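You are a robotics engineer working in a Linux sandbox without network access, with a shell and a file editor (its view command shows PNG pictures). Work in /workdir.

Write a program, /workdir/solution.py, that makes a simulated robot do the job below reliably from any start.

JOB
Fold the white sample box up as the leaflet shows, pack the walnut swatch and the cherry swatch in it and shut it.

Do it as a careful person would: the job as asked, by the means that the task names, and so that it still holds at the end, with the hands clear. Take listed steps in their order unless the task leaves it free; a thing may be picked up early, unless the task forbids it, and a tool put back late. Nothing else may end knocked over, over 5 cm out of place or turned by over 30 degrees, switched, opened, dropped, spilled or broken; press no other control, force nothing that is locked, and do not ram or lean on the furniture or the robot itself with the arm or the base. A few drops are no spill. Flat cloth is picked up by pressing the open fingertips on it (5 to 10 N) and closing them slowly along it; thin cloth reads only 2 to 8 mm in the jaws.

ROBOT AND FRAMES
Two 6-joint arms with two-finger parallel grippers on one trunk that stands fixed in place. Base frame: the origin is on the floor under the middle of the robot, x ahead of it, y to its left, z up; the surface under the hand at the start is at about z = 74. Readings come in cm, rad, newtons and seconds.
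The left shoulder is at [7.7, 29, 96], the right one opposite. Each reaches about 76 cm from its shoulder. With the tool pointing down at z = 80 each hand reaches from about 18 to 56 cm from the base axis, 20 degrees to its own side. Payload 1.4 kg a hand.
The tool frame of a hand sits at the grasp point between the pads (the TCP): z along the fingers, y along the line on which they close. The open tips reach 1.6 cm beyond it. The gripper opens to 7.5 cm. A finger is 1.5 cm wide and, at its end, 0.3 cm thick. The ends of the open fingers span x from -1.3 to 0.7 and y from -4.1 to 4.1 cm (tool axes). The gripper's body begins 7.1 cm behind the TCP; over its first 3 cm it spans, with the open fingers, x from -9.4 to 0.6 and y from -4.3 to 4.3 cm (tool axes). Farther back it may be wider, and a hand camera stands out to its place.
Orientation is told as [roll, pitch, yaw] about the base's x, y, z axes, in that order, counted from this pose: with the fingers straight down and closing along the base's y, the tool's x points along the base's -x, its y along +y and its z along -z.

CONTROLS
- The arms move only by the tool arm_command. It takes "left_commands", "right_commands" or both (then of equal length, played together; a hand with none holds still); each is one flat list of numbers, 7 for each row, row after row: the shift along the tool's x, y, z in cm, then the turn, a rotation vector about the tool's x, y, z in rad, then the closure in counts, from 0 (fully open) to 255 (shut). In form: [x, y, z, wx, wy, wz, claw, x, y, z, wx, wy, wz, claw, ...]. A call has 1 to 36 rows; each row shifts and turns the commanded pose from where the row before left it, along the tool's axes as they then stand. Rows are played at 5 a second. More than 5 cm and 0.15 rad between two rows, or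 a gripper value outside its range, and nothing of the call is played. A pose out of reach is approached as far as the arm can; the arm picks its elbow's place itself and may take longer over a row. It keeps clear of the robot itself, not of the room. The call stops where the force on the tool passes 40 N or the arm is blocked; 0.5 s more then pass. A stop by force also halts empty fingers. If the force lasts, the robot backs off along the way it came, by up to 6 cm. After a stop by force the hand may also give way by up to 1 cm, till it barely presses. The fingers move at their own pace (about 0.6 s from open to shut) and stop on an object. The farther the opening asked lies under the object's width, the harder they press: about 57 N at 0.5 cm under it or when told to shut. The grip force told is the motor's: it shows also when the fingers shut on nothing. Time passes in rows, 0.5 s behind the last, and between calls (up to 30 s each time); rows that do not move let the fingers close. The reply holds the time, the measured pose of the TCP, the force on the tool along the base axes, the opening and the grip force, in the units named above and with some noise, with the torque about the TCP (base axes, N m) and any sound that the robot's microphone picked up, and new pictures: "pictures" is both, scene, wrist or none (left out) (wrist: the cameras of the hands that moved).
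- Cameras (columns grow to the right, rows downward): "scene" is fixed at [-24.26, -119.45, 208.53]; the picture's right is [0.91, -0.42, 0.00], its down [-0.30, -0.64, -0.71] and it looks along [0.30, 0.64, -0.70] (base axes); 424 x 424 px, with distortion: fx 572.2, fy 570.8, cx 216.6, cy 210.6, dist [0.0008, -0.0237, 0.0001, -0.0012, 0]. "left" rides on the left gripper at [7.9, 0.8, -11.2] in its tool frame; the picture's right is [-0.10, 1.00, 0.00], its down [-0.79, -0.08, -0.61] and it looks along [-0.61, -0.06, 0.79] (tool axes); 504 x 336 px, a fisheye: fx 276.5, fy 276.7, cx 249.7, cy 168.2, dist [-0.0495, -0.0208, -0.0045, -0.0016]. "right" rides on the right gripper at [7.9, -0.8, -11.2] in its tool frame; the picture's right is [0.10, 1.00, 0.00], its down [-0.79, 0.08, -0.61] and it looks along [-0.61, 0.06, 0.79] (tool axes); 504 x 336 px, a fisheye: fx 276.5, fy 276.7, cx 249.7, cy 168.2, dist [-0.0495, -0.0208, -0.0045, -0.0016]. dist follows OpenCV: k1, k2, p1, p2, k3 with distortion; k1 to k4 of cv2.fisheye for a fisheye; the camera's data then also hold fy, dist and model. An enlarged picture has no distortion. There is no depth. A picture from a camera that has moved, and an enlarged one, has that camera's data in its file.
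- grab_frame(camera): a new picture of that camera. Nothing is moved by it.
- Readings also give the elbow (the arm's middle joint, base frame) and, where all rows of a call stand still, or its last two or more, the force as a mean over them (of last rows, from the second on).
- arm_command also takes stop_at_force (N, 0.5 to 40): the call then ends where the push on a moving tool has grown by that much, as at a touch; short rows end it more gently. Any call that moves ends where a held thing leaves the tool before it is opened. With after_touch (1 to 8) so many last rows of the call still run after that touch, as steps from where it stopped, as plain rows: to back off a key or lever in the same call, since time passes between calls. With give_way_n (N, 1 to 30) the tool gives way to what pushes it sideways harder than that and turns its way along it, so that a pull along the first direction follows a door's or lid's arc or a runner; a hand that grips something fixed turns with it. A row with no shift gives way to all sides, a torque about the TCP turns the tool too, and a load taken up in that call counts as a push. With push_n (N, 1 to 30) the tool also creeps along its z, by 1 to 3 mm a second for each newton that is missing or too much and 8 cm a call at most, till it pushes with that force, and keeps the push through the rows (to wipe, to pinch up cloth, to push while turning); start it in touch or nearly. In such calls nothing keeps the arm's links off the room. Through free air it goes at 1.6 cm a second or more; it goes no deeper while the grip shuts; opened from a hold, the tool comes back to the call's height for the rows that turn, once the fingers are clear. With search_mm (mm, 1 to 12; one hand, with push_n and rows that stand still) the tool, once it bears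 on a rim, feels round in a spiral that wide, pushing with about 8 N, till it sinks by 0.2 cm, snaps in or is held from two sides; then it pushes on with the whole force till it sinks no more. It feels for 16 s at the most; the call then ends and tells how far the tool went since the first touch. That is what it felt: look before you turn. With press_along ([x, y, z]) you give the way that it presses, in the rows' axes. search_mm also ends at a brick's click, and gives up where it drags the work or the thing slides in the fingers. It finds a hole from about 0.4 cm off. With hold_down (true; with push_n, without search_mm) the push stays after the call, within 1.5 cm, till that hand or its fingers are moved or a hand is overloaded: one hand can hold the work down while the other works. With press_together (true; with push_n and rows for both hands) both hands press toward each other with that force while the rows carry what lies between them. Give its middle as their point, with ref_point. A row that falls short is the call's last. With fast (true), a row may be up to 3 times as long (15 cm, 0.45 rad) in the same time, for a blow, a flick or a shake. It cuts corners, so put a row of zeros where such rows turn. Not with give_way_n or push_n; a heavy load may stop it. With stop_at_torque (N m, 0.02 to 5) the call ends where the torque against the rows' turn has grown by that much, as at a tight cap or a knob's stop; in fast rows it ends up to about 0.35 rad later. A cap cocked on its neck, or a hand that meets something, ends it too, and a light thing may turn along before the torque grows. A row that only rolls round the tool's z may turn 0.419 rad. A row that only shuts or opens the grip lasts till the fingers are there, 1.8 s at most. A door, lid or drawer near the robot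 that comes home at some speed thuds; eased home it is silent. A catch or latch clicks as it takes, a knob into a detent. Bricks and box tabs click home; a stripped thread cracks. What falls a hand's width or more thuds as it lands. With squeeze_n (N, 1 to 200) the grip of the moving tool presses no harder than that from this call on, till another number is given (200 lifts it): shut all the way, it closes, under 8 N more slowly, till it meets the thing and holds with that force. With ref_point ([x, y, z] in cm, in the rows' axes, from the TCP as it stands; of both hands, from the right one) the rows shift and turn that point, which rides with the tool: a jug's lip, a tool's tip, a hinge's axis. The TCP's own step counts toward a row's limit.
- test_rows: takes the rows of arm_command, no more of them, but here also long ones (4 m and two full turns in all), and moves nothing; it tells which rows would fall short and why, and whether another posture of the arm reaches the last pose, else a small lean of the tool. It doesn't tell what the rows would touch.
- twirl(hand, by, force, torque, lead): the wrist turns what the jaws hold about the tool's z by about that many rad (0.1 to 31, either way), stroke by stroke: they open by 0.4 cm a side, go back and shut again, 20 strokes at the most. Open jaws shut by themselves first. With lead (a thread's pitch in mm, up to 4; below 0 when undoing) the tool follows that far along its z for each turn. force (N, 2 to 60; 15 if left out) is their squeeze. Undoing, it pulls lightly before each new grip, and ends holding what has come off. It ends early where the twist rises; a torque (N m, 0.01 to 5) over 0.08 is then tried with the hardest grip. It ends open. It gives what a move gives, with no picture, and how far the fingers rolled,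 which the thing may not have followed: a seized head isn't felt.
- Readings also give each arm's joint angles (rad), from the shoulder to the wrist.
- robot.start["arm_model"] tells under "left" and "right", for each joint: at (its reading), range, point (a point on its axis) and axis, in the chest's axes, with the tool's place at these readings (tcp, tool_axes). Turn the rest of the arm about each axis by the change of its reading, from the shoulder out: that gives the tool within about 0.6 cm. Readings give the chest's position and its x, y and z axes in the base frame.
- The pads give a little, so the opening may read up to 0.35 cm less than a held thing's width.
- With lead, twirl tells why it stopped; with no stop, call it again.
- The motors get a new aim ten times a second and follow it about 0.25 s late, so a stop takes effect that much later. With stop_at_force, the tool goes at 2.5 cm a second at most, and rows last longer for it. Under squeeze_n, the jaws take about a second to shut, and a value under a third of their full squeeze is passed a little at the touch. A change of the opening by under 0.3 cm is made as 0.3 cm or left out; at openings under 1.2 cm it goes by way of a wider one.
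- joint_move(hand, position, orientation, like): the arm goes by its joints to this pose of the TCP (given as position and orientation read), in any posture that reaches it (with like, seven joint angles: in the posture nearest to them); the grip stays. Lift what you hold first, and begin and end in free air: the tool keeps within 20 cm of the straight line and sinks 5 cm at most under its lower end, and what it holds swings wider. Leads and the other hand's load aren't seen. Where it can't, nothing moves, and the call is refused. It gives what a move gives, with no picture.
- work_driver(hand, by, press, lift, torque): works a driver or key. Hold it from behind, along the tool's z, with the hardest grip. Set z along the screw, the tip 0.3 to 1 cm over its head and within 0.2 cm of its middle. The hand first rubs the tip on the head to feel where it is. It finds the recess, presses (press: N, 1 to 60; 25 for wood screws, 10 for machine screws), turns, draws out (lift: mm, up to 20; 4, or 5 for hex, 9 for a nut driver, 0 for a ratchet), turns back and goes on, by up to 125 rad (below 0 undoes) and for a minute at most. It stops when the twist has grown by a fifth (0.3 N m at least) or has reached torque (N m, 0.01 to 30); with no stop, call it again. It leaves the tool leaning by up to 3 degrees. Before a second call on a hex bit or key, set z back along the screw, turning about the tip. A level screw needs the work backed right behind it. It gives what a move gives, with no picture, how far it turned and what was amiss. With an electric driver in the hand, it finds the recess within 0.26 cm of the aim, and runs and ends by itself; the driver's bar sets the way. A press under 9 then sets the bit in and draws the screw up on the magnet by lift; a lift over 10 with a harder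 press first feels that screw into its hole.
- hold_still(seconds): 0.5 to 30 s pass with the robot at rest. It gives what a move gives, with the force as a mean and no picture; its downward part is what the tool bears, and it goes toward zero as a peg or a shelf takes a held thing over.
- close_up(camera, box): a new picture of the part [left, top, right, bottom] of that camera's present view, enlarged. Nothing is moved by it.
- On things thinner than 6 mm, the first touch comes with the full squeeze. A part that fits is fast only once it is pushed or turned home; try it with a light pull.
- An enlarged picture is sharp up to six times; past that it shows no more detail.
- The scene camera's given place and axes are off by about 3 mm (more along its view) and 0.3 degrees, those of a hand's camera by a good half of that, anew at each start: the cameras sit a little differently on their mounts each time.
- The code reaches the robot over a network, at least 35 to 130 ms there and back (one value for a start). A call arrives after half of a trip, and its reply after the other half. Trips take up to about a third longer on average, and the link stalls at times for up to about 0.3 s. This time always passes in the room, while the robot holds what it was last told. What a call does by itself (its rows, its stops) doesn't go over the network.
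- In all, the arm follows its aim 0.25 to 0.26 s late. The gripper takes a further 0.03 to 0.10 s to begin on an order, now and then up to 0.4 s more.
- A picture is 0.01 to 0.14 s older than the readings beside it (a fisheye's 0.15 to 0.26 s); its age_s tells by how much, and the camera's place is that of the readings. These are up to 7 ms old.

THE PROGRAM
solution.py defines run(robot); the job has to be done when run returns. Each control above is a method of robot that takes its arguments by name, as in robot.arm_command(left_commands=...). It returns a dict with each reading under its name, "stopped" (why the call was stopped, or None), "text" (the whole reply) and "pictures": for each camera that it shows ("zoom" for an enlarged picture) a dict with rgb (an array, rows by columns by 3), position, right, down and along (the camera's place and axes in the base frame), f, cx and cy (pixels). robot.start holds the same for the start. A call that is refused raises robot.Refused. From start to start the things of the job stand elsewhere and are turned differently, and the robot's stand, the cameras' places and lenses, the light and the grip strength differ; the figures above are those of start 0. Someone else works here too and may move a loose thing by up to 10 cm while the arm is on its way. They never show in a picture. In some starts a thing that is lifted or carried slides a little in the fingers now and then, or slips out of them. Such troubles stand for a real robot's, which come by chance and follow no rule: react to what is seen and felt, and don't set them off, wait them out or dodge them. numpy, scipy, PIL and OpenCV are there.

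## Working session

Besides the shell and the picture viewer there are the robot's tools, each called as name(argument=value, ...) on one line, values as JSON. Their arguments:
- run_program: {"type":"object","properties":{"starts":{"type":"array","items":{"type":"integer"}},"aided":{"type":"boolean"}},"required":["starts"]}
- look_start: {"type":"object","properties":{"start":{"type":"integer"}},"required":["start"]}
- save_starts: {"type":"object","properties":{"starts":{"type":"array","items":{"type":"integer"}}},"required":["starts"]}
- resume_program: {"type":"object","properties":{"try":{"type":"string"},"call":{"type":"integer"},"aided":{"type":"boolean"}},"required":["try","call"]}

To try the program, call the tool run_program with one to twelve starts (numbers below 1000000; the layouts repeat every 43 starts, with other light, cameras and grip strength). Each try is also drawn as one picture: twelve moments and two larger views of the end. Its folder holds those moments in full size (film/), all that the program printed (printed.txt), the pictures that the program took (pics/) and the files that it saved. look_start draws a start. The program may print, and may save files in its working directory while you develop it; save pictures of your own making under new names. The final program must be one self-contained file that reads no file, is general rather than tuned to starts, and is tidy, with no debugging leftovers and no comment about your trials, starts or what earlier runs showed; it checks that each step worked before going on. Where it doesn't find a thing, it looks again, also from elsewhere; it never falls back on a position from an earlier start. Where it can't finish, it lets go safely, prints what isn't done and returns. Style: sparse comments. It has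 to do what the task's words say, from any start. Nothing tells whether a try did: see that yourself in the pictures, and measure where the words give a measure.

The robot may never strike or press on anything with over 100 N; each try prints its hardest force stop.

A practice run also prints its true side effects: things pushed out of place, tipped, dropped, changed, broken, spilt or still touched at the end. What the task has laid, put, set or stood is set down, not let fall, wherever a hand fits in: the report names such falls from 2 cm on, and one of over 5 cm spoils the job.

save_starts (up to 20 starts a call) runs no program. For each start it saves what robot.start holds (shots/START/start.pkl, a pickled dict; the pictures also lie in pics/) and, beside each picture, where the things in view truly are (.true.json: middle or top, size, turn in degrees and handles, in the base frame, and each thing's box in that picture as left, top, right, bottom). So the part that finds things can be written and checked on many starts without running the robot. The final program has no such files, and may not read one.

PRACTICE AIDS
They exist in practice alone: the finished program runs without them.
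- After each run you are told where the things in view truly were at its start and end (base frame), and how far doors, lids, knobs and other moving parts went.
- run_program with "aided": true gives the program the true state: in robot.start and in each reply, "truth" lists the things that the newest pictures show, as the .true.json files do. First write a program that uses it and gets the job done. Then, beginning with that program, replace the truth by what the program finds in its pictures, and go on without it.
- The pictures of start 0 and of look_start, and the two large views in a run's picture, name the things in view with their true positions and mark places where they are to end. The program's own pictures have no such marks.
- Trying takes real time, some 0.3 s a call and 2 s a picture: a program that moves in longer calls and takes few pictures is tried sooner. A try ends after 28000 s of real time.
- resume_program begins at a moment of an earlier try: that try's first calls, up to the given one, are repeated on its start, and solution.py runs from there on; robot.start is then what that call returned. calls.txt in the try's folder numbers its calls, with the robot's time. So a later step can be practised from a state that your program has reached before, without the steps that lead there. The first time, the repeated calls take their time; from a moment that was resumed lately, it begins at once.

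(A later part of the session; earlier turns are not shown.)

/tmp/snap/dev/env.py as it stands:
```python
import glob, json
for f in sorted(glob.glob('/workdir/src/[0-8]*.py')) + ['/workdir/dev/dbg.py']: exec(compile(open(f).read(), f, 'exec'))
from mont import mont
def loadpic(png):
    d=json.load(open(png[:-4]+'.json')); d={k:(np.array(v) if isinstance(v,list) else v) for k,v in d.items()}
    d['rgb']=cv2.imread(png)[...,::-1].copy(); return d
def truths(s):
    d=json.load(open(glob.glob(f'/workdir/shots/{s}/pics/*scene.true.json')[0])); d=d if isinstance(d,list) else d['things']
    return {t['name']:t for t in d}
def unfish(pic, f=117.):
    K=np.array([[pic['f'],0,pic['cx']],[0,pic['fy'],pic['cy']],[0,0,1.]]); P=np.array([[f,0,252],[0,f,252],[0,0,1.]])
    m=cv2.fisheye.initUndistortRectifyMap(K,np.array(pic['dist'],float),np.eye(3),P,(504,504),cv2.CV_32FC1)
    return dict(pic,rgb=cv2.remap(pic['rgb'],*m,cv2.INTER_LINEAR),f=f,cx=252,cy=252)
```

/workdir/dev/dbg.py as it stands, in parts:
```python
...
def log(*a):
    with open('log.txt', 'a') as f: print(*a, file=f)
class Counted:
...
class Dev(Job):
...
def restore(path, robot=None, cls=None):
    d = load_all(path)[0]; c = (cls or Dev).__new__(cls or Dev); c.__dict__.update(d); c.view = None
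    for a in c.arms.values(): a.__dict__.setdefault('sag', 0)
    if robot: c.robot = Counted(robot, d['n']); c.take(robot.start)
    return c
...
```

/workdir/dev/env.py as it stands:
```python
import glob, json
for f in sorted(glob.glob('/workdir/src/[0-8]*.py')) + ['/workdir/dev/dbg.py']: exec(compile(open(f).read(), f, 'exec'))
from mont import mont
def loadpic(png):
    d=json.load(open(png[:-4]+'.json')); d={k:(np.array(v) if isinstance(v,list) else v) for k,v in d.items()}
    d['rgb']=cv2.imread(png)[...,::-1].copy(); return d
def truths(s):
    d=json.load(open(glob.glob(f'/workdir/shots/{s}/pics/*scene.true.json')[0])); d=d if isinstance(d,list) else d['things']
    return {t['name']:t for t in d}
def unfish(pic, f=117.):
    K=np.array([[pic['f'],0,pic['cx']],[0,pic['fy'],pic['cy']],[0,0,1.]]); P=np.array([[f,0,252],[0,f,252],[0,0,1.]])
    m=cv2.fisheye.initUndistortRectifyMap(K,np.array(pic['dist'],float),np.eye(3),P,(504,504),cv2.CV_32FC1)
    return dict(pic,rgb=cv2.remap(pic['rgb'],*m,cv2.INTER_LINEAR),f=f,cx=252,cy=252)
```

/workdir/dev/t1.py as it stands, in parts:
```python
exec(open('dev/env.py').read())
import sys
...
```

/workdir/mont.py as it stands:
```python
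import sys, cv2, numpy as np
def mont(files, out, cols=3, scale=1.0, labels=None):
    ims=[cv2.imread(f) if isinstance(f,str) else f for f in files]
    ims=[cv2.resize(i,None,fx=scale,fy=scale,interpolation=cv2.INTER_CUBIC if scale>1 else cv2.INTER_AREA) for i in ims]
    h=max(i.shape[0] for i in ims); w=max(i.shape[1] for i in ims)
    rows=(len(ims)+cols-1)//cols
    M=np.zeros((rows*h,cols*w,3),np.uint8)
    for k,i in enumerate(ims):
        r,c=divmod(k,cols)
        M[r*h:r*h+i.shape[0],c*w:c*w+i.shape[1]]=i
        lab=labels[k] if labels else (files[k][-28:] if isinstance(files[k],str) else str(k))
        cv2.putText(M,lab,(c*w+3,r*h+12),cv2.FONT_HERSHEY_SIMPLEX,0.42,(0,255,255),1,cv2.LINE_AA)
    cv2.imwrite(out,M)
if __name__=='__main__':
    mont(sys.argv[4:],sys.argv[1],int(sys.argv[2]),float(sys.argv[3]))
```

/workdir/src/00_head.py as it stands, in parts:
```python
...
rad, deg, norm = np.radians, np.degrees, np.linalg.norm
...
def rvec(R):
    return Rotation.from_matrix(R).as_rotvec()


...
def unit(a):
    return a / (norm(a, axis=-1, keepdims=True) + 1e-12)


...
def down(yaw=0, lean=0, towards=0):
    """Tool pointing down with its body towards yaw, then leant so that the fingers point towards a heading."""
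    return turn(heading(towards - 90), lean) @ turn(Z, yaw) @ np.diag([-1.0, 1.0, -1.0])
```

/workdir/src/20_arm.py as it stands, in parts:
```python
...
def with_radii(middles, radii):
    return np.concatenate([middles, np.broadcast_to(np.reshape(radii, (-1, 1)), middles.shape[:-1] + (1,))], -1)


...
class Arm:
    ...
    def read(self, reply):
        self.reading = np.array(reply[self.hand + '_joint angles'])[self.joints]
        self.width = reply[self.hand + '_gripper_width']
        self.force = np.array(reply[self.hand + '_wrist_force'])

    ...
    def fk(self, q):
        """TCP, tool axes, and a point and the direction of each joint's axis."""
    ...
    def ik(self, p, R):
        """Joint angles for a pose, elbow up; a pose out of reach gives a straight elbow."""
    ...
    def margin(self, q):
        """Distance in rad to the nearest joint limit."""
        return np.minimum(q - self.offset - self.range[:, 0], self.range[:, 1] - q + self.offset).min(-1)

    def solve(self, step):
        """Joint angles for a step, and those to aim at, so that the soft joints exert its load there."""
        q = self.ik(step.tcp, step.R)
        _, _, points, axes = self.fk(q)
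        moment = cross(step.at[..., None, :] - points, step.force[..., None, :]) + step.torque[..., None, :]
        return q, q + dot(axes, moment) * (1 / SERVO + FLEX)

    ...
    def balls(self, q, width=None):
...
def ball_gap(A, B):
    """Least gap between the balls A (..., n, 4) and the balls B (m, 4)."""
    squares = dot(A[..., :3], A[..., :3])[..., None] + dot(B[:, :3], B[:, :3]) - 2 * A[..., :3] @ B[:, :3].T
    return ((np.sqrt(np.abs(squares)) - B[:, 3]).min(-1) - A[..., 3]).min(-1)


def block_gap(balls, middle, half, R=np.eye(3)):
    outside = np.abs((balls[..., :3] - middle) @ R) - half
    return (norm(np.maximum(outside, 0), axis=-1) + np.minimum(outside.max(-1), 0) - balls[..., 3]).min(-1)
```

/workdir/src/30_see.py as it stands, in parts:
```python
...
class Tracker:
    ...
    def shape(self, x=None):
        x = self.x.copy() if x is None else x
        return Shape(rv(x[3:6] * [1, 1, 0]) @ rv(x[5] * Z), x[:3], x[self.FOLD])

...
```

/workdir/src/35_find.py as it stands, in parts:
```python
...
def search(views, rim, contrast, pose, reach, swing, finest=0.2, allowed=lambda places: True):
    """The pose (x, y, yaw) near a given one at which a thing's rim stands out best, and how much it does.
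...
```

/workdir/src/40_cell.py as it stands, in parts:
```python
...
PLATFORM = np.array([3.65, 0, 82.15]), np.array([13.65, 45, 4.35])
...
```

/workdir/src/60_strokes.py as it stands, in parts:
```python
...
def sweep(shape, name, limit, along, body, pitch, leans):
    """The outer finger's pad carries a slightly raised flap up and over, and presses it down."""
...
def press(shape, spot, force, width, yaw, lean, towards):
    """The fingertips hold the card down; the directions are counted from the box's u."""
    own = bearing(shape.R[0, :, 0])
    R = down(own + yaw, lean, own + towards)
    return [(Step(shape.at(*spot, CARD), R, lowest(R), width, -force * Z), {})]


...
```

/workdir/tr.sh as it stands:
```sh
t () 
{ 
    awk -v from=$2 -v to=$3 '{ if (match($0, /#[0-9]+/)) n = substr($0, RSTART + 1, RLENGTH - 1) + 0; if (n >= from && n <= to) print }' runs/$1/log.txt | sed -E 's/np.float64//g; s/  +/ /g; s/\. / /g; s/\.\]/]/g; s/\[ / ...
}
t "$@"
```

```bash
cd /workdir; cat src/60_strokes.py
```

```text
# Strokes: each gives a list of (step, creases' angles there)

MOMENT = 17.0  # N cm that it takes to bend a long crease
WALL = 4.72
LENGTH = {'side': WALL, 'inner': 4.34, 'tuck': 3.87, 'wing': 3.9}
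PRESSING = {True: ((146, 8, 243), (152, 13, 248), (158, 17, 253), (164, 21, 257), (168, 25, 261)),
            False: ((152, 6, 239), (163, 7, 248), (172, 9, 257), (175, 12, 260))}  # angle, force, its direction


class Across:
    """A hand set across a crease of the base, its inner finger towards the base."""
    INNER, OUTER = -1, 1

    def __init__(self, shape, name, along, body, pitch):
        i = NAMES.index(name)
        R, t = shape.R[PARENT[i]], shape.t[PARENT[i]]
        self.origin = R @ (CREASE[i] + along * np.abs(HINGE[i])) + t
        self.out, self.axis, self.up = R @ WAY[i], R @ HINGE[i], R[:, 2]
        yaw = bearing(self.axis * body)
        self.R = down(yaw, pitch, yaw)
        self.spread = np.sign(self.out @ self.R[:, 1]) * V / 2
        self.tip = lowest(self.R)

    def ray(self, degrees):
        return np.cos(rad(degrees)) * self.out + np.sin(rad(degrees)) * self.up

    def on(self, r, degrees, off=CARD / 2):
        """A point on the outer face of the flap."""
        return self.origin + r * self.ray(degrees) + off * self.ray(degrees - 90)

    def step(self, finger, at, width, roll=0, force=ZERO, torque=ZERO):
        return Step(at, turn(self.axis, roll) @ self.R, self.tip + finger * width * self.spread, width, force, torque)


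def nip(shape, name, along, body, pitch):
    """One finger pins the crease while the other grips the flat flap's edge, and the hand rolls."""
    hand, length = Across(shape, name, along, body, pitch), LENGTH[name.split()[-1]]
    at, width = hand.on(-0.6, 0, -CARD), length + 1.5
    steps = [hand.step(hand.INNER, at + height * Z, width, -2.5) for height in (2.5, 0.7, 0)]
    steps.append(hand.step(hand.INNER, at, width, -2.5, -23 * Z, -4 * width * hand.axis))
    for roll in np.linspace(6, 37, 5):
        steps.append(hand.step(hand.INNER, at, length + 0.4, roll, -22 * Z, MOMENT * hand.axis))
    steps += [hand.step(hand.INNER, at, width + 0.3, 30, -8 * Z), hand.step(hand.INNER, at + 0.5 * Z, OPEN, 15),
              hand.step(hand.INNER, at + 4 * Z, OPEN, 0)]
    return [(step, {}) for step in steps]


def sweep(shape, name, limit, along, body, pitch, leans):
    """The outer finger's pad carries a slightly raised flap up and over, and presses it down."""
    hand, first, kind = Across(shape, name, along, body, pitch), shape.angle(name), name.split()[-1]
    length, moment = LENGTH[kind], MOMENT * (0.88 if kind == 'side' else 0.82)
    depth = np.clip(length * np.sin(rad(first)) - 0.2, 0.6, 1.4)

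    def posture(degrees):
        return np.interp(degrees, [30, 80], [5, 3]), -np.interp(degrees, [30, 110], leans)

    def carrying(degrees, load, away=0.0):
        width, roll = posture(degrees)
        if degrees < 90 + roll:
            at, r = hand.on(length, degrees) - depth * hand.ray(90 + roll), length
        else:
            at, r = hand.on(length - 1.3, degrees), length - 1.3
        grip = np.interp(degrees, [25, 65], [4, 0]) * (load > 0)
        force = load * moment / r * hand.ray(degrees + 90) - grip * hand.ray(degrees)
        return hand.step(hand.OUTER, at + away * hand.out, width, roll, force), {name: degrees}

    before, after = carrying(first, 0, 1.2), carrying(min(65, 0.45 * limit), 0, 0.6)
    steps = [(before[0].raised(2.5), before[1]), before, carrying(first, 0, -0.2), carrying(first, 0.2)]
    top = min(limit, 141)
    steps += [carrying(first + f * (top - first), min(1, 0.4 + 3 * f)) for f in np.linspace(0, 1, 10)[1:]]
    for degrees, press, way in PRESSING[kind == 'side']:
        if degrees <= limit:
            steps.append((hand.step(hand.OUTER, hand.on(length - 1.0, degrees), *posture(degrees), press * hand.ray(way)),
                          {name: degrees}))
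    return steps + [carrying(top - 1, 0.3), carrying(top - 36, 0.3), after, (after[0].raised(4), after[1])]


def press(shape, spot, force, width, yaw, lean, towards):
    """The fingertips hold the card down; the directions are counted from the box's u."""
    own = bearing(shape.R[0, :, 0])
    R = down(own + yaw, lean, own + towards)
    return [(Step(shape.at(*spot, CARD), R, lowest(R), width, -force * Z), {})]


def drag(shape, way, angle, spot, force, width, yaw, pitch):
    """The fingertips press on the card and take it along."""
    first, centre = press(shape, spot, force, width, yaw, pitch, yaw)[0][0], shape.t[0]
    steps = [first.moved(*motion(centre, f * way, f * angle))
             for f in np.linspace(0, 1, 2 + int(max(norm(way) / 4, abs(angle) / 10)))]
    return [(first, {})] + [(step._replace(force=step.force + 0.4 * force * unit(step.at - before.at)), None)
                            for before, step in zip(steps, steps[1:])]


def gaze(shape, target, distance, yaw, lean):
    """The hand's camera looks at a point, past the fingers."""
    return [(Step(target, down(yaw, lean, yaw), np.array([6, 0, distance - 11.2])), {})]


def fold_ear(shape, name, body, lean):
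    """One fingertip sweeps an ear round to its side wall. The hand turns so that no slanted flank of the finger
    meets the ear's top edge, which would push the wall over instead. Last it sets the wall upright again."""
    i = NAMES.index(name)
    side, first = NAMES[PARENT[i]], -42 if shape.angle(name) < 10 else min(shape.angle(name), 70) - 25
    way, inwards = shape.R[0] @ WAY[i], -shape.R[0] @ WAY[PARENT[i]]
    origin, sense = shape.at('base', CREASE[PARENT[i], 0], CREASE[i, 1], 1.4), cross(way, inwards)[2]
    slant = WALL * np.cos(rad(min(shape.angle(side), 88)))

    def finger(degrees, off, push=0.0, r=4.3):
        ray, ahead = (np.cos(a) * way + np.sin(a) * inwards for a in rad([degrees, degrees + 90]))
        turned = np.interp(degrees, [-45, 0, 90, 165], [-10, 25, 55, 90] if body > 0 else [0, 40, 45, 0])
        width = np.interp(degrees, [0, 90], [6.5, 3.5])
        R = down(bearing(body * way) + sense * turned, lean, bearing(-way))
        step = Step(origin + r * ray - off * ahead, R, TIP - sense * body * width / 2 * V, width, push * ahead)
        return step, {name: degrees, side: 86}

    def wall(outside, height, push=0.0):
        R, at = down(bearing(body * way), lean, bearing(-way)), origin - 2 * way - outside * inwards + height * Z
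        return Step(at, R, TIP - sense * body * 2.5 * V, 5.0, push * inwards), {name: 90, side: 86}

    before, after = finger(first, slant + 1.6), finger(125, 1.2)
    steps = [finger(first + f * (152 - first), 0.5, 1.7) for f in (0.12, 0.3, 0.53, 0.7, 0.86, 1)]
    steps += [finger(175, 0.5, 2.0, 3.9), finger(150, 0.8), after, (after[0].raised(5), after[1])]
    steps += [wall(2.2, 5), wall(2.2, 2), wall(0.1, 2, 2.0), wall(1.5, 2), wall(1.5, 5.5)]
    return [(before[0].raised(5), before[1]), before, *steps]


def on_inner(shape, along, front, top, inner, inset):
    """A point on the outer face of the inner wall, the way into that face, and the creases' angles."""
    folds = {'front': front, 'top': top, 'inner': inner}
    folded = shape.folded(folds)
    return folded.at('inner', along, -17.88 + inset, 0), folded.axes('inner')[:, 2], folds


def raise_front(shape, along, body, pitch):
    """The outer pad carries the front flap up, stands it against the ears and bends its top over."""
    hand, lean, width = Across(shape, 'front', along, body, pitch), 25, 4.5
    first = np.array([shape.angle(name) for name in ('front', 'top', 'inner')])
    depth = np.clip((on_inner(shape, along, *first, 0)[0][2] - shape.t[0, 2]) / np.cos(rad(lean)), 0.3, 1.3)

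    def carrying(angles, push, grip=0.0, away=0.0):
        at, into, folds = on_inner(shape, along, *angles, np.interp(sum(angles), [65, 65.1, 120], [0, 1.2, 2.5]))
        outwards = hand.ray(sum(angles))
        if sum(angles) < 90 - lean:
            outwards = unit(at - hand.origin)
            at, into = at - depth * hand.ray(90 - lean), cross(hand.axis, outwards)
        return hand.step(hand.OUTER, at + away * hand.out, width, -lean, push * into - grip * outwards), folds

    before, after, bent = carrying(first, 0, away=1.2), carrying((48, 38, first[2]), 0, away=0.6), first[1:] + [7, 11]
    steps = [(before[0].raised(2.5), before[1]), before, carrying(first, 0, away=-0.2)]
    steps += [carrying((first[0] + f * (90 - first[0]), *bent), 2.4, grip)
              for f, grip in ((0.08, 2.5), (0.2, 2), (0.35, 1), (0.55, 1), (0.78, 1), (1, 1))]
    steps += [carrying((94, top, first[2] + 18), 7.0, -2.0) for top in (25, 50, 72)]
    return steps + [carrying((80, 50, bent[1]), 1.5), carrying((62, 40, first[2]), 0.5), after, (after[0].raised(3), after[1])]


def curled(shape):
    return shape.angle('top') + shape.angle('inner') > 88


def roll_front(shape, along, body, pitch):
    """The inner finger rolls the flap over the ears and down; the outer one follows and backs the front wall.
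    A flap that is curled already is first stood up by the outer finger."""
    hand = Across(shape, 'front', along, body, pitch)
    first = [shape.angle(name) for name in ('front', 'top', 'inner')]

    def rolling(front, top, inner, push, off, width=6.0, lean=15, back=0.0):
        at, into, folds = on_inner(shape, along, front, top, inner, 1.2)
        return hand.step(hand.INNER, at - off * into, width, -lean, push * into - back * hand.out), folds

    def standing(f, push, away=0.0):
        front = first[0] + f * (92 - first[0])
        at = hand.on(WALL, front) - np.clip(WALL * np.sin(rad(front)) - 0.4, 0.3, 1.3) * hand.ray(max(front, 65))
        return hand.step(hand.OUTER, at + away * hand.out, OPEN, -25, push * hand.ray(front + 90)), {'front': front}

    if curled(shape):
        steps = [standing(0, 0, 1.6), standing(0.1, 1), standing(0.4, 2.5), standing(0.7, 3), standing(1, 4)]
    else:
        steps = [rolling(*first, 0, 1.6), rolling(70, first[1] + 5, first[2] + 3, 1.5, 0.3), rolling(88, 48, 22, 3, 0.2),
                 rolling(94, 60, 29, 5, 0.1, 5.5), rolling(93, 74, 33, 5.5, 0, 4.6, 15, 2)]
    steps = [(steps[0][0].raised(3), steps[0][1]), *steps]
    steps += [rolling(93, 86, 37, 6, 0, 4.2, 12, 5), rolling(93, 90, 50, 6, 0, 3.6, 8, 7)]
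    folds = {'front': 90, 'top': 90, 'inner': 70}
    low = [hand.step(hand.OUTER, hand.on(r, 90), width, -lean, -press * Z - 2 * hand.out)
           for r, width, lean, press in ((1.4, 3.5, 3, 9), (0.2, 3.3, 0, 12), (0.3, 3.3, 0, 0))]
    shut = hand.step(0, hand.on(0.75, 90, -0.4), 1.0)
    return steps + [(step, folds) for step in (*low, shut, shut._replace(width=3.5), shut._replace(width=3.5).raised(6))]


def lock_front(shape, along, body, pitch):
    """A light pinch works the tabs down into their slots, and a push on the wall's top drives them home."""
    hand = Across(shape, 'front', along, body, pitch)
    pinch = [hand.step(0, hand.on(r, 90, -0.4), width, 0, -push * Z)
             for r, width, push in ((7, 3.5, 0), (1.3, 3.5, 0), (1.3, 1, 0), (1.3, 1, 14), (1.3, 3.5, 0), (7, 3.5, 0))]
    drive = [hand.step(0, hand.on(r, 90, -0.55), 0.0, 0, -push * Z)
             for r, push in ((6.5, 0), (5.65, 0), (4.95, 5), (4.95, 12), (4.95, 20), (4.95, 28), (4.95, 0), (8.5, 0))]
    return [(step, {}) for step in pinch + drive]


def on_lid(shape, lid, back=None):
    """The blank with its lid swung to an angle, the back wall leading, and the creases' angles."""
    back = min(max(lid - 9, lid * 0.6), 90) if back is None else back
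    folds = {'back': back, 'lid': lid - back}
    return shape.folded(folds), folds


def lift_lid(shape, wing, body, lean):
    """A light pinch on a wing, which pivots between the pads, lifts the lid off the table."""
    v = shape.R[0, :, 1]

    def carrying(degrees, push=0.0, width=0.0, away=0.0):
        folded, folds = on_lid(shape, degrees)
        R = down(bearing(body * v), np.interp(degrees, [20, 58], [0, lean]), bearing(v))
        at = folded.at(wing, np.sign(CREASE[NAMES.index(wing), 0]) * 11.0, 20.5) - away * R[:, 2]
        return Step(at, R, TIP, width, push * folded.axes('lid')[:, 2]), folds

    steps = [carrying(0, 0, 3.5, 4), carrying(0, 0, 3.5), carrying(0)]
    steps += [carrying(degrees, min(degrees / 25, 1.3)) for degrees in (10, 26, 42, 58)]
    return steps + [carrying(42, 0.5), carrying(26), carrying(26, 0, 3.5), carrying(26, 0, 3.5, 4.5)]


def swing_lid(shape, along, yaw, lean, home):
    """Shut fingers get under the lid's end and swing it up until the back wall stands. On its way home they carry
    it on till the other hand takes it over, back the box up from behind, and last press the lid down.
    A lid that has been bent before is pushed next to its crease, or its wings would catch on the back ears."""
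    v, back, bent = shape.R[0, :, 1], shape.angle('back'), shape.angle('lid') > 28
    first = back + shape.angle('lid')

    def carrying(degrees, push, away=0.0):
        wall = np.interp(degrees, [first, max(first + 1, 148)], [back, 90]) if bent or degrees == first else None
        folded, folds = on_lid(shape, degrees, wall)
        R = down(bearing(v) + yaw, np.interp(degrees - 40 * bent, [50, 110], [lean, 30]), bearing(-v))
        flank = rad(max(degrees, 103 - lean))
        inwards, ahead = -np.cos(flank) * v - np.sin(flank) * Z, np.cos(flank) * Z - np.sin(flank) * v
        deep = np.interp(degrees, [149, 156], [13.7, 7.5]) if bent else np.interp(degrees, [105, 150], [3.3, 7.5])
        at = folded.at('lid', along, 28.2, 0) + deep * inwards - 0.35 * ahead
        return Step(at + away * v, R, TIP, 0.0, push * min(12 / (15.3 - deep), 2.6) * folded.axes('lid')[:, 2]), folds

    before = carrying(first, 0, 3.5)
    steps = [(carrying(first, 0, 5.5)[0].raised(2.5), before[1]), before]
    if not home:
        steps += [carrying(first + f * (102 - first), min(3 * f, 1.2)) for f in np.linspace(0, 1, 7)]
        after = carrying(36, 0, 4)
        return steps + [carrying(80, 0.5), carrying(55, 0), after, (after[0].raised(5), after[1])]
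    steps += [carrying(first + f * (156 - first), min(3 * f, 1.2)) for f in np.linspace(0, 1, 9)]
    last, folds = steps[-1]
    behind = [Step(shape.at('base', along, at, z), last.R, TIP, 0.0)
              for at, z in ((6, 11), (10.5, 8), (9.8, 3.5), (8.5, 3.5), (4.5, 8), (3, 6.3), (3, 5.6))]
    behind.append(behind[-1]._replace(force=-17 * Z - 2.5 * v))
    return steps + [(step, folds) for step in (last.raised(2), *behind[:4])] + [(step, None) for step in behind[4:]]


def tuck_in(shape, along, body, pitch):
    """The outer pad holds the lid down by its tuck, bends the tuck in over the front wall and goes down with it
    behind the wall. It is drawn out when the other hand presses on the lid."""
    hand, u = Across(shape, 'front', along, body, pitch), shape.R[0, :, 0]
    lid, first = shape.angle('lid'), shape.angle('tuck')

    def carrying(lid, tuck, moment=0.0, away=0.0, press=0.0, lean=14):
        folds = {'back': 90, 'lid': lid, 'tuck': tuck}
        folded = shape.folded(folds)
        at = folded.at('tuck', along, 28.13 + 2.6, 0)
        levers = [cross(u, at - folded.at(name, along, CREASE[NAMES.index(name), 1])) for name in ('lid', 'tuck')]
        force = np.linalg.solve([*levers, u], [11, moment, 0]) - press * Z if moment else ZERO
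        return hand.step(hand.OUTER, at - away * folded.axes('tuck')[:, 2], OPEN, -lean, force), folds

    steps = [(hand.step(hand.OUTER, shape.at('base', along, v, z), 0.0, -35), {'back': 45, 'lid': 0})
             for v, z in ((-10.5, 7), (-9.6, 2.2), (-8.7, 2.2), (-14, 7), (-13, 13))]
    steps += [carrying(lid, first, away=3), carrying(lid, first, away=1), carrying(lid + 2, first + 2, 2)]
    steps += [carrying(69, first + 6, 3)]
    steps += [carrying(69 + 2 * f, first + 6 + f * (102 - first), 3 + 11 * f) for f in (0.12, 0.3, 0.5, 0.7, 0.88, 1)]
    steps += [carrying(74.5, 108, 14, lean=17), carrying(79, 109, 14, lean=20), carrying(83, 110, 13, press=1, lean=21)]
    deep, folds = steps[-1]
    out = [deep._replace(at=deep.at + far * hand.ray(65), force=pull * Z) for far, pull in ((0, -1), (1.2, 4), (2.5, 2), (7, 0))]
    return steps + [(step, folds) for step in out]


def press_lid(shape, along, body, pitch):
    """Shut fingers press the lid down till it lies flush."""
    hand = Across(shape, 'front', along, body, pitch)
    first = min(shape.angle('back') + shape.angle('lid') - 90, 88)

    def top(lid, push=0.0, height=0.0):
        folds = {'back': 90, 'lid': lid}
        return hand.step(0, shape.folded(folds).at('lid', along, 26.3, 0) + height * Z, 0.0, -14, -push * Z), folds

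    steps = [top(first, 0, 3), top(first, 0, 0.8)]
    steps += [top(first + f * (90 - first), push) for f, push in ((0.5, 3), (1, 3), (1, 4.5), (1, 6), (1, 8), (1, 10), (1, 12), (1, 15))]
    return steps + [top(90), top(90, 0, 5)]


def grasp(pose, floor, above, opening, body, along, lean, towards):
    """The hand comes down on a swatch, with a finger beside each of its long sides."""
    R = down(pose[2] + body, lean, pose[2] + body + towards)
    at = np.array([*pose[:2], floor + 0.35 + opening / 2 * abs(R[2, 1])]) + along * heading(pose[2] + body)
    return [Step(at + 0.9 * R[:, 2] * [1, 1, 0] + height * Z, R, lowest(R), opening) for height in (above, 2.2, 0)]


def carry(shape, swatch, goal, body, flip, along, lean):
    steps = grasp(swatch.pose, swatch.floor, 6.5, 7.2, body, along, *lean) + grasp(*goal, 5.8, flip, along, *lean)
    return [(step, {}) for step in steps]
```

```bash
cd /workdir; cat > /tmp/a.py <<'E'
exec(open('dev/env.py').read())
import re as RE
names=['f']*24+['body']*12+['motor']*3+['cam']*3+['w']*3+['fore%d'%i for i in range(7)]+['elbow']
def closest(A,B):
    d=norm(A[:,None,:3]-B[None,:,:3],axis=2)-A[:,None,3]-B[None,:,3]; out=[]
    for k in np.argsort(d.ravel())[:60]:
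        i,j=np.unravel_index(k,d.shape); key=(names[i],names[j])
        if key not in [o[0] for o in out]: out.append((key,round(d[i,j],1)))
    return out[:3]
L=open('runs/071_start19/log.txt').read().replace('np.float64','')
for n in (519,534,570,607):
    m=RE.search(r'#%d CARRY_OVER near wing: right (\(.*\)) merit .* help (\(.*\))'%n,L); opt,hp=eval(m[1]),eval(m[2])
    c=restore(f'runs/071_start19/st/{n}.pkl'); shape=c.box.shape(); r,l=c.arms['right'],c.arms['left']
    h=press(shape,*hp)[0][0]; ql,al=l.solve(h); print(n,'left q',ql,'aim',al)
    steps=[s for s,_ in sweep(shape,*opt)]
    for k in (0,1,6,12,16,-1):
        q,a=r.solve(steps[k])
        print('  ',k,'real',closest(r.balls(q,steps[k].width),l.balls(ql,7.5))[:1],'aim',closest(r.balls(a-r.offset,steps[k].width),l.balls(al-l.offset,7.5)))
E
export OMP_NUM_THREADS=1 OPENBLAS_NUM_THREADS=1; python3 - < /tmp/a.py | sed 's/np.float64//g'; bash tr.sh 071_start19 592 594 | cut -c1-150;  bash tr.sh 071_start19 636 638 | cut -c1-150
```

```text
519 left q [0.01 0.94 1.55 0.77 1.09 1.32] aim [0.01 1.04 1.59 0.7  1.34 1.32]
   0 real [(('w', 'elbow'), (7.2))] aim [(('w', 'elbow'), (5.6)), (('fore6', 'elbow'), (7.3)), (('f', 'body'), (8.0))]
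   1 real [(('f', 'body'), (7.9))] aim [(('f', 'body'), (7.1)), (('f', 'f'), (7.3)), (('w', 'elbow'), (7.6))]
   6 real [(('f', 'body'), (6.3))] aim [(('w', 'elbow'), (3.6)), (('f', 'cam'), (5.7)), (('fore6', 'elbow'), (6.3))]
   12 real [(('f', 'body'), (3.2))] aim [(('body', 'cam'), (3.0)), (('f', 'cam'), (4.2)), (('f', 'body'), (4.4))]
   16 real [(('f', 'body'), (2.1))] aim [(('body', 'body'), (2.4)), (('f', 'body'), (2.5)), (('f', 'f'), (2.5))]
   -1 real [(('w', 'elbow'), (3.2))] aim [(('w', 'elbow'), (1.3)), (('fore6', 'elbow'), (5.5)), (('w', 'fore1'), (6.1))]
534 left q [0.01 0.93 1.57 0.76 1.1  1.32] aim [0.01 1.03 1.61 0.69 1.34 1.32]
   0 real [(('w', 'elbow'), (7.3))] aim [(('w', 'elbow'), (5.1)), (('f', 'body'), (6.5)), (('f', 'f'), (7.2))]
   1 real [(('f', 'body'), (8.0))] aim [(('f', 'body'), (5.6)), (('f', 'f'), (5.9)), (('w', 'elbow'), (7.1))]
   6 real [(('f', 'body'), (6.1))] aim [(('w', 'elbow'), (3.1)), (('f', 'body'), (4.5)), (('body', 'fore4'), (5.5))]
   12 real [(('f', 'body'), (3.1))] aim [(('body', 'cam'), (2.1)), (('f', 'body'), (3.2)), (('f', 'f'), (3.3))]
   16 real [(('f', 'body'), (2.3))] aim [(('f', 'body'), (2.6)), (('f', 'f'), (2.7)), (('body', 'body'), (2.9))]
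   -1 real [(('w', 'elbow'), (3.1))] aim [(('w', 'elbow'), (1.3)), (('body', 'fore3'), (5.9)), (('w', 'fore1'), (6.3))]
570 left q [-0.07  0.79  1.71  0.7   1.33  1.31] aim [-0.07  0.89  1.76  0.64  1.5   1.31]
   0 real [(('f', 'body'), (6.7))] aim [(('f', 'body'), (5.6)), (('w', 'elbow'), (5.7)), (('f', 'f'), (5.9))]
   1 real [(('body', 'body'), (6.3))] aim [(('f', 'body'), (4.9)), (('f', 'f'), (5.3)), (('body', 'cam'), (7.0))]
   6 real [(('f', 'body'), (5.7))] aim [(('f', 'body'), (3.1)), (('f', 'f'), (4.0)), (('body', 'cam'), (4.9))]
   12 real [(('f', 'f'), (4.0))] aim [(('f', 'body'), (2.8)), (('body', 'cam'), (3.1)), (('f', 'f'), (3.2))]
   16 real [(('f', 'f'), (3.3))] aim [(('body', 'body'), (2.3)), (('body', 'f'), (3.1)), (('f', 'f'), (3.4))]
   -1 real [(('w', 'elbow'), (4.5))] aim [(('w', 'elbow'), (2.6)), (('w', 'fore2'), (6.5)), (('body', 'fore4'), (6.5))]
607 left q [-0.07  0.8   1.7   0.7   1.33  1.31] aim [-0.07  0.89  1.75  0.65  1.5   1.31]
   0 real [(('f', 'body'), (7.1))] aim [(('w', 'elbow'), (5.9)), (('f', 'body'), (6.5)), (('f', 'f'), (6.8))]
   1 real [(('f', 'body'), (6.6))] aim [(('f', 'body'), (5.7)), (('f', 'f'), (6.1)), (('body', 'cam'), (7.1))]
   6 real [(('f', 'body'), (6.1))] aim [(('f', 'body'), (4.6)), (('f', 'cam'), (4.9)), (('w', 'elbow'), (5.1))]
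   12 real [(('f', 'f'), (4.7))] aim [(('body', 'cam'), (3.8)), (('f', 'body'), (4.4)), (('f', 'f'), (4.8))]
   16 real [(('f', 'f'), (3.9))] aim [(('body', 'body'), (3.8)), (('body', 'f'), (4.5)), (('f', 'f'), (4.8))]
   -1 real [(('w', 'elbow'), (4.9))] aim [(('w', 'elbow'), (3.0)), (('body', 'fore4'), (7.1)), (('w', 'fore1'), (7.2))]
 #592 r at [-6.5 21.7 0.3] lag [0.2 1.1 0.4] F [2 3 -7] ff [2 0 -9] w3.0 (35.0, 1.2, -10.0)
 #593 r at [-6.6 21.8 0.4] lag [0.3 1 0.2] F [3 4 -12] ff [2 0 -12] w2.9 (35.0, 1.2, -10.0)
 !! #594 arm_command right hand out of reach, approached as far as the arm can: row 7 (row 7: the arm would meet the other arm; short b
#594 TROUBLE Trouble('an arm was stopped') t=942 front=89 top=84 inner=95 FS=89 FFE=90 FBE=86 NS=89 NFE=90 NBE=89 NW=12 (35.0, 1.2, 74.
 #636 r at [-6.8 21.4 0.7] lag [0.4 -0.4 0 ] F [5 1 -10] ff [2 0 -9] w2.9 NW=172 (35.3, 1.1, -10.0)
 #637 r at [-7 21.4 0.6] lag [0.6 -0.4 0 ] F [5 1 -13] ff [2 0 -12] w2.9 (35.3, 1.1, -10.0)
 !! #638 arm_command right hand out of reach, approached as far as the arm can: row 8 (row 8: the arm would meet the other arm; short b
#638 TROUBLE Trouble('an arm was stopped') t=1009 front=89 top=84 inner=95 FS=89 FFE=90 FBE=86 NS=89 NFE=90 NBE=88 NW=93 (35.3, 1.1, 74
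```

```bash
cd /workdir; sh lg4.sh 071_start26 105 200 | cut -c1-130; bash tr.sh 071_start26 115 120 | cut -c1-170;  bash tr.sh 071_start27 790 800 | cut -c1-140 | grep -v '!!'; bash tr.sh 071_start22 734 738 | cut -c1-140
```

```text
#113 = NS=14 (36 7 -29)
#113 CARRY_OVER near side: left (180, 3, 1, -14, (12, 12)) 1.17
 !! #120 left hand  (row 1: the arm would meet the robot's body; short by 2.0 cm and 0.0 rad)
#120 TROUBLE an arm was stopped  (36 7 -29)
#128 =  (36 7 -29)
#128 CARRY_OVER near side: left (180, 3, 1, -14, (12, 12)) 1.17
 !! #133 left hand  (row 1: the arm would meet the robot's body; short by 2.0 cm and 0.0 rad)
#133 TROUBLE an arm was stopped  (36 7 -29)
#141 =  (36 7 -29)
#141 CARRY_OVER near side: left (180, 3, 1, -14, (12, 12)) 1.17
 !! #146 left hand  (row 1: the arm would meet the robot's body; short by 2.0 cm and 0.0 rad)
#146 TROUBLE an arm was stopped  (36 7 -29)
 !! #152 left hand  (row 1: the arm would meet the robot's body; short by 0.3 cm and 0.017 rad)
#156 =  (36 7 -29)
#156 CARRY_OVER near side: left (180, 3, 1, -14, (12, 12)) 1.17
 !! #184 stopped in row 1 (left hand): the force on the tool passed its limit at 42 N 
#184 TROUBLE an arm was stopped NS=145 NFE=-32 NBE=-30 (36 7 -29)
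#200 = NS=87 (36 7 -29)
#200 TURN_EAR near back ear: left (1, 24) 1.10
 #115 look r 308/46 err(-0.2 -0.4 -1) 
 #116 r at [4.8 -6.5 0.9] lag [0.3 0.3 0.1] F [0 0 -2] ff [0 0 0] w7.5 NS=14 (35.8, 7.4, -29.0)
 #117 r at [5.3 -5.6 1.3] lag [-0.2 -0.5 -0.3] F [0 0 -1] ff [0 0 0] w7.5 (35.8, 7.4, -29.0)
 #118 r at [5 -6.3 0.9] lag [0 0.2 0.1] F [0 0 -1] ff [0 0 0] w7.5 (35.8, 7.4, -29.0)
 !! #120 arm_command left hand out of reach, approached as far as the arm can: row 1 (row 1: the arm would meet the robot's body; short
#120 TROUBLE Trouble('an arm was stopped') t=222 inner=13 FS=92 FFE=-40 FBE=-40 NS=14 (35.8, 7.4, 74.1, -29.0, 0)
 #790 l at [2.9 3 6.3] lag [0.1 0 0 ] F [0 0 -0] ff [0 0 0] w0.0 (42.2, -11.7, 6.0)
 #791 l at [3 2.9 6.2] lag [0 0.1 -0.6] F [1 -1 -2] ff [0 0 0] w0.0 (42.2, -11.7, 6.0)
 #792 l at [3.1 2.8 5.5] lag [-0.1 0.2 0.1] F [0 -2 -18] ff [0 -2 -17] w0.0 lid=91 tuck=103 (42.2, -11.7, 6.0)
 #793 r at [-1.1 -6.9 7 ] lag [-1.9 -0.2 -1.8] F [0 0 1] ff [0 0 4] w7.5 back=89 lid=94 FW=91 tuck=86 (42.2, -11.7, 6.0)
 #794 r at [-3.1 -7.3 6.1] lag [0.1 -0.3 0.3] F [-1 0 2] ff [0 0 2] w7.5 (42.2, -11.7, 6.0)
 #795 r at [-3.6 -9.6 9.9] lag [0.6 0.1 0.6] F [-2 -1 4] ff [0 0 0] w7.5 (42.2, -11.7, 6.0)
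 #734 r at [-3.2 -7.5 6.2] lag [0.2 -0.1 0.3] F [0 0 -0] ff [0 0 2] w7.5 (43.4, -10.8, 4.0)
 #735 r at [-3.3 -9.6 10.2] lag [0.3 0.1 0.3] F [0 0 2] ff [0 0 0] w7.5 (43.4, -10.8, 4.0)
 !! #737 arm_command left hand out of reach, approached as far as the arm can: row 5 (row 5: the arm would meet the other arm; short by
```

```bash
cd /workdir; cat mk.sh; cat > dev/e43.py <<'E'
def rowsto(poses, p, R):
    out = []
    for to, To in poses:
        out += [*R.T @ (to - p), *rvec(R.T @ To), 0]; p, R = to, To
    return [float(x) for x in out]
def run(robot):
    c = Dev(Counted(robot)); l, r = c.arms['left'], c.arms['right']
    def T(L, Rr):
        kw = {}
        if L: kw['left_commands'] = rowsto(L, *l.aim_pose)
        if Rr: kw['right_commands'] = rowsto(Rr, *r.aim_pose)
        t = time.time(); rep = robot.test_rows(**kw); print('%.2f' % (time.time() - t), list(rep), repr(rep['text']))
    A = lambda *a: np.array(a, float)
    T([(A(30, 12, 95), down()), (A(10, 12, 95), down())], None)
    T([(A(30, 12, 95), down())] + [(A(30 - 2 * k, 12, 95), down()) for k in range(1, 11)], None)
    T([(A(35, 0, 80), down())] * 2, [(A(35, -30, 80), down()), (A(35, 5, 80), down())])
    T([(A(35, 0, 80), down())] * 16, [(A(35, -30, 80), down())] + [(A(35, -20 + k, 80), down()) for k in range(15)])
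    T([(A(35, 0, 80), down())] * 3, [(A(35, -30, 80), down()), (A(35, 5, 80), down()), (A(35, -30, 80), down())])
    T([(A(35, 0, 80), down())], [(A(35, -30, 80), down())])
E
sh mk.sh dev/e43.py
```

```text
cat src/[0-8]*.py dev/dbg.py "$@" > solution.py
```

run_program(starts=[0], aided=true)

```text
start 0: the program ran to its end; ended at 1 s after 6 calls; force stops 0; side effects: none; picture: runs/072_start0/film.png
truly, at the start (base frame, cm): white sample box middle [34.1, 13.0, 74.1], turned -25.0 degrees; walnut swatch middle [20.2, -18.3, 74.8], turned 130.0 degrees; white sample box inside top [34.1, 13.1, 74.3], turned -25.0 degrees; cherry swatch middle [42.5, -18.0, 74.8], turned 57.0 degrees; white sample box front wall middle [29.7, 3.4, 74.1], turned to -0.0 degrees (shut 90.0, open 0.0); white sample box left side middle [23.1, 17.9, 74.1], turned to 0.0 degrees (shut 90.0, open 0.0); white sample box wall top middle [28.6, 0.9, 74.1], turned to -0.0 degrees (shut 90.0, open 0.0); white sample box back wall middle [38.4, 22.5, 74.1], turned to -0.0 degrees (shut 90.0, open 0.0); white sample box left front ear middle [18.7, 8.2, 74.1], turned to -0.0 degrees (shut 90.0, open 0.0); white sample box inner wall middle [27.5, -1.5, 74.1], turned to 0.0 degrees (shut 90.0, open 0.0); white sample box right side middle [45.0, 8.0, 74.1], turned to 0.0 degrees (shut 90.0, open 0.0); white sample box left back ear middle [27.5, 27.5, 74.1], turned to 0.0 degrees (shut 90.0, open 0.0); white sample box right front ear middle [40.5, -1.8, 74.1], turned to -0.0 degrees (shut 90.0, open 0.0); white sample box right back ear middle [49.3, 17.5, 74.1], turned to 0.0 degrees (shut 90.0, open 0.0); white sample box lid middle [42.6, 31.6, 74.1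], turned to 0.0 degrees (shut 90.0, open 0.0); white sample box left lid wing middle [32.7, 36.5, 74.1], turned to 0.0 degrees (shut 90.0, open 0.0)
truly, at the end (base frame, cm): white sample box middle [34.1, 13.0, 74.1], turned -25.0 degrees; walnut swatch middle [20.2, -18.3, 74.8], turned 130.0 degrees; white sample box inside top [34.1, 13.1, 74.3], turned -25.0 degrees; cherry swatch middle [42.5, -18.0, 74.8], turned 57.0 degrees; white sample box front wall middle [29.7, 3.4, 74.1], turned to -0.0 degrees (shut 90.0, open 0.0); white sample box left side middle [23.1, 17.9, 74.1], turned to 0.0 degrees (shut 90.0, open 0.0); white sample box wall top middle [28.6, 0.9, 74.1], turned to -0.0 degrees (shut 90.0, open 0.0); white sample box back wall middle [38.4, 22.5, 74.1], turned to -0.0 degrees (shut 90.0, open 0.0); white sample box left front ear middle [18.7, 8.2, 74.1], turned to -0.0 degrees (shut 90.0, open 0.0); white sample box inner wall middle [27.5, -1.5, 74.1], turned to 0.0 degrees (shut 90.0, open 0.0); white sample box right side middle [45.0, 8.0, 74.1], turned to 0.0 degrees (shut 90.0, open 0.0); white sample box left back ear middle [27.5, 27.5, 74.1], turned to 0.0 degrees (shut 90.0, open 0.0); white sample box right front ear middle [40.5, -1.8, 74.1], turned to -0.0 degrees (shut 90.0, open 0.0); white sample box right back ear middle [49.3, 17.5, 74.1], turned to 0.0 degrees (shut 90.0, open 0.0); white sample box lid middle [42.6, 31.6, 74.1], turned to 0.0 degrees (shut 90.0, open 0.0); white sample box left lid wing middle [32.7, 36.5, 74.1], turned to 0.0 degrees (shut 90.0, open 0.0)
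truly, parts that move: white sample box front wall turns from 90 (shut) to 0 (open) degrees: -0 at the start, -0 to -0 on the way, -0 at the end; white sample box left side turns from 90 (shut) to 0 (open) degrees: 0 at the start, 0 to 0 on the way, 0 at the end; white sample box wall top turns from 90 (shut) to 0 (open) degrees: -0 at the start, -0 to -0 on the way, -0 at the end; white sample box back wall turns from 90 (shut) to 0 (open) degrees: -0 at the start, -0 to -0 on the way, -0 at the end; white sample box left front ear turns from 90 (shut) to 0 (open) degrees: -0 at the start, -0 to -0 on the way, -0 at the end; white sample box inner wall turns from 90 (shut) to 0 (open) degrees: 0 at the start, 0 to 0 on the way, 0 at the end; white sample box right side turns from 90 (shut) to 0 (open) degrees: 0 at the start, 0 to 0 on the way, 0 at the end; white sample box left back ear turns from 90 (shut) to 0 (open) degrees: 0 at the start, 0 to 0 on the way, 0 at the end
0.25 ['stopped', 'text', 'every row is in reach', 'truth', 'pictures'] 'every row is in reach'
0.27 ['stopped', 'text', 'every row is in reach', 'truth', 'pictures'] 'every row is in reach'
0.41 ['stopped', 'text', 'right hand would fall short', 'truth', 'pictures'] 'right hand would fall short: row 2 (row 2: the arm would meet the other arm; short by 19.3 cm and 0.0 rad; no clear posture reaches the last pose from here; it does with the tool turned by [0.262, 0.0, 0.0] rad about the base axes)'
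0.61 ['stopped', 'text', 'right hand would fall short', 'truth', 'pictures'] 'right hand would fall short: row 9, 10, 11, 12, 13, 14, 15, 16 (row 9: the arm would meet the other arm; short by 1.3 cm and 0.0 rad; another posture of the arm reaches the last pose)'
0.71 ['stopped', 'text', 'right hand would fall short', 'truth', 'pictures'] 'right hand would fall short: row 2, 3 (row 2: the arm would meet the other arm; short by 19.3 cm and 0.0 rad; another posture of the arm reaches the last pose)'
0.29 ['stopped', 'text', 'every row is in reach', 'truth', 'pictures'] 'every row is in reach'
```

```bash
cd /workdir; cat > dev/e43.py <<'E'
def rowsto(poses, p, R):
    out = []
    for to, To in poses:
        out += [*R.T @ (to - p), *rvec(R.T @ To), 0]; p, R = to, To
    return [float(x) for x in out]
def full(arm, q):
    pts = arm.fk(q)[2]
    return np.vstack([arm.balls(q, 7.5), with_radii(np.linspace(pts[1], pts[2], 7), 4.5)])
def run(robot):
    c = Dev(Counted(robot)); rng = np.random.default_rng(int(abs(robot.start['left_position'][1]) * 100)); out = []
    def pose(arm, lo, hi):
        while True:
            p = rng.uniform(lo, hi) * [1, arm.side, 1]; yaw = rng.uniform(-125, 125); R = down(yaw, rng.uniform(0, 48), yaw + rng.choice([0, 0, 180, rng.uniform(-180, 180)]))
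            q = arm.ik(p, R)
            if arm.margin(q) > 0.08 and norm(arm.fk(q)[0] - p) < 0.1: return p, R, q
    def line_ok(arm, a, b, R):
        return all(arm.margin(q := arm.ik(p, R)) > 0.03 and norm(arm.fk(q)[0] - p) < 0.1 for p in np.linspace(a, b, 6))
    t0 = time.time()
    while time.time() - t0 < 800:
        a, b = rng.permutation(list(c.arms.values())); far = (np.array([30, 52. * b.side, 95]), down())
        if rng.random() < 0.55:
            pa, Ra, qa = pose(a, [20, -20, 72], [55, 30, 92]); A = full(a, qa)
            if block_gap(A[:-7], *PLATFORM) < 3: continue
            upper = rng.random() < 0.6
            for _ in range(200):
                pb, Rb, qb = pose(b, [20, -35, 72], [55, 20, 105]); B = full(b, qb)
                if ball_gap(B, A[-8:] if upper else A) > -2 or block_gap(B[:-7], *PLATFORM) < 3: continue
                p0 = pb + 22 * unit(np.array([0.3, b.side, 0]) + rng.normal(0, 0.5, 3))
                if p0[2] > 70 and line_ok(b, p0, pb, Rb) and ball_gap(B0 := full(b, b.ik(p0, Rb)), A) > 4 and block_gap(B0[:-7], *PLATFORM) > 3: break
            else: continue
            rep = robot.test_rows(**{a.hand + '_commands': rowsto([(pa, Ra)] * 3, *a.aim_pose), b.hand + '_commands': rowsto([far, (p0, Rb), (pb, Rb)], *b.aim_pose)})
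            out.append(('arm', a.hand, pa, Ra, p0, pb, Rb, rep['text']))
        else:
            for _ in range(200):
                p1, R, q = pose(a, [2, -25, 70], [32, 50, 112]); p0 = p1 + 18 * unit(np.array([1, 0, 0.2]) + rng.normal(0, 0.5, 3))
                if line_ok(a, p0, p1, R) and block_gap(a.balls(a.ik(p0, R), 7.5), *PLATFORM) > 3 and p0[0] > 22: break
            else: continue
            rep = robot.test_rows(**{a.hand + '_commands': rowsto([a.aim_pose, (p0, R), (p1, R)], *a.aim_pose), b.hand + '_commands': rowsto([far] * 3, *b.aim_pose)})
            out.append(('body', a.hand, None, None, p0, p1, R, rep['text']))
    pickle.dump((dict(robot.start, pictures=None), out), open('probe.pkl', 'wb')); print(len(out))
E
sh mk.sh dev/e43.py
```

```text
(no output)
```

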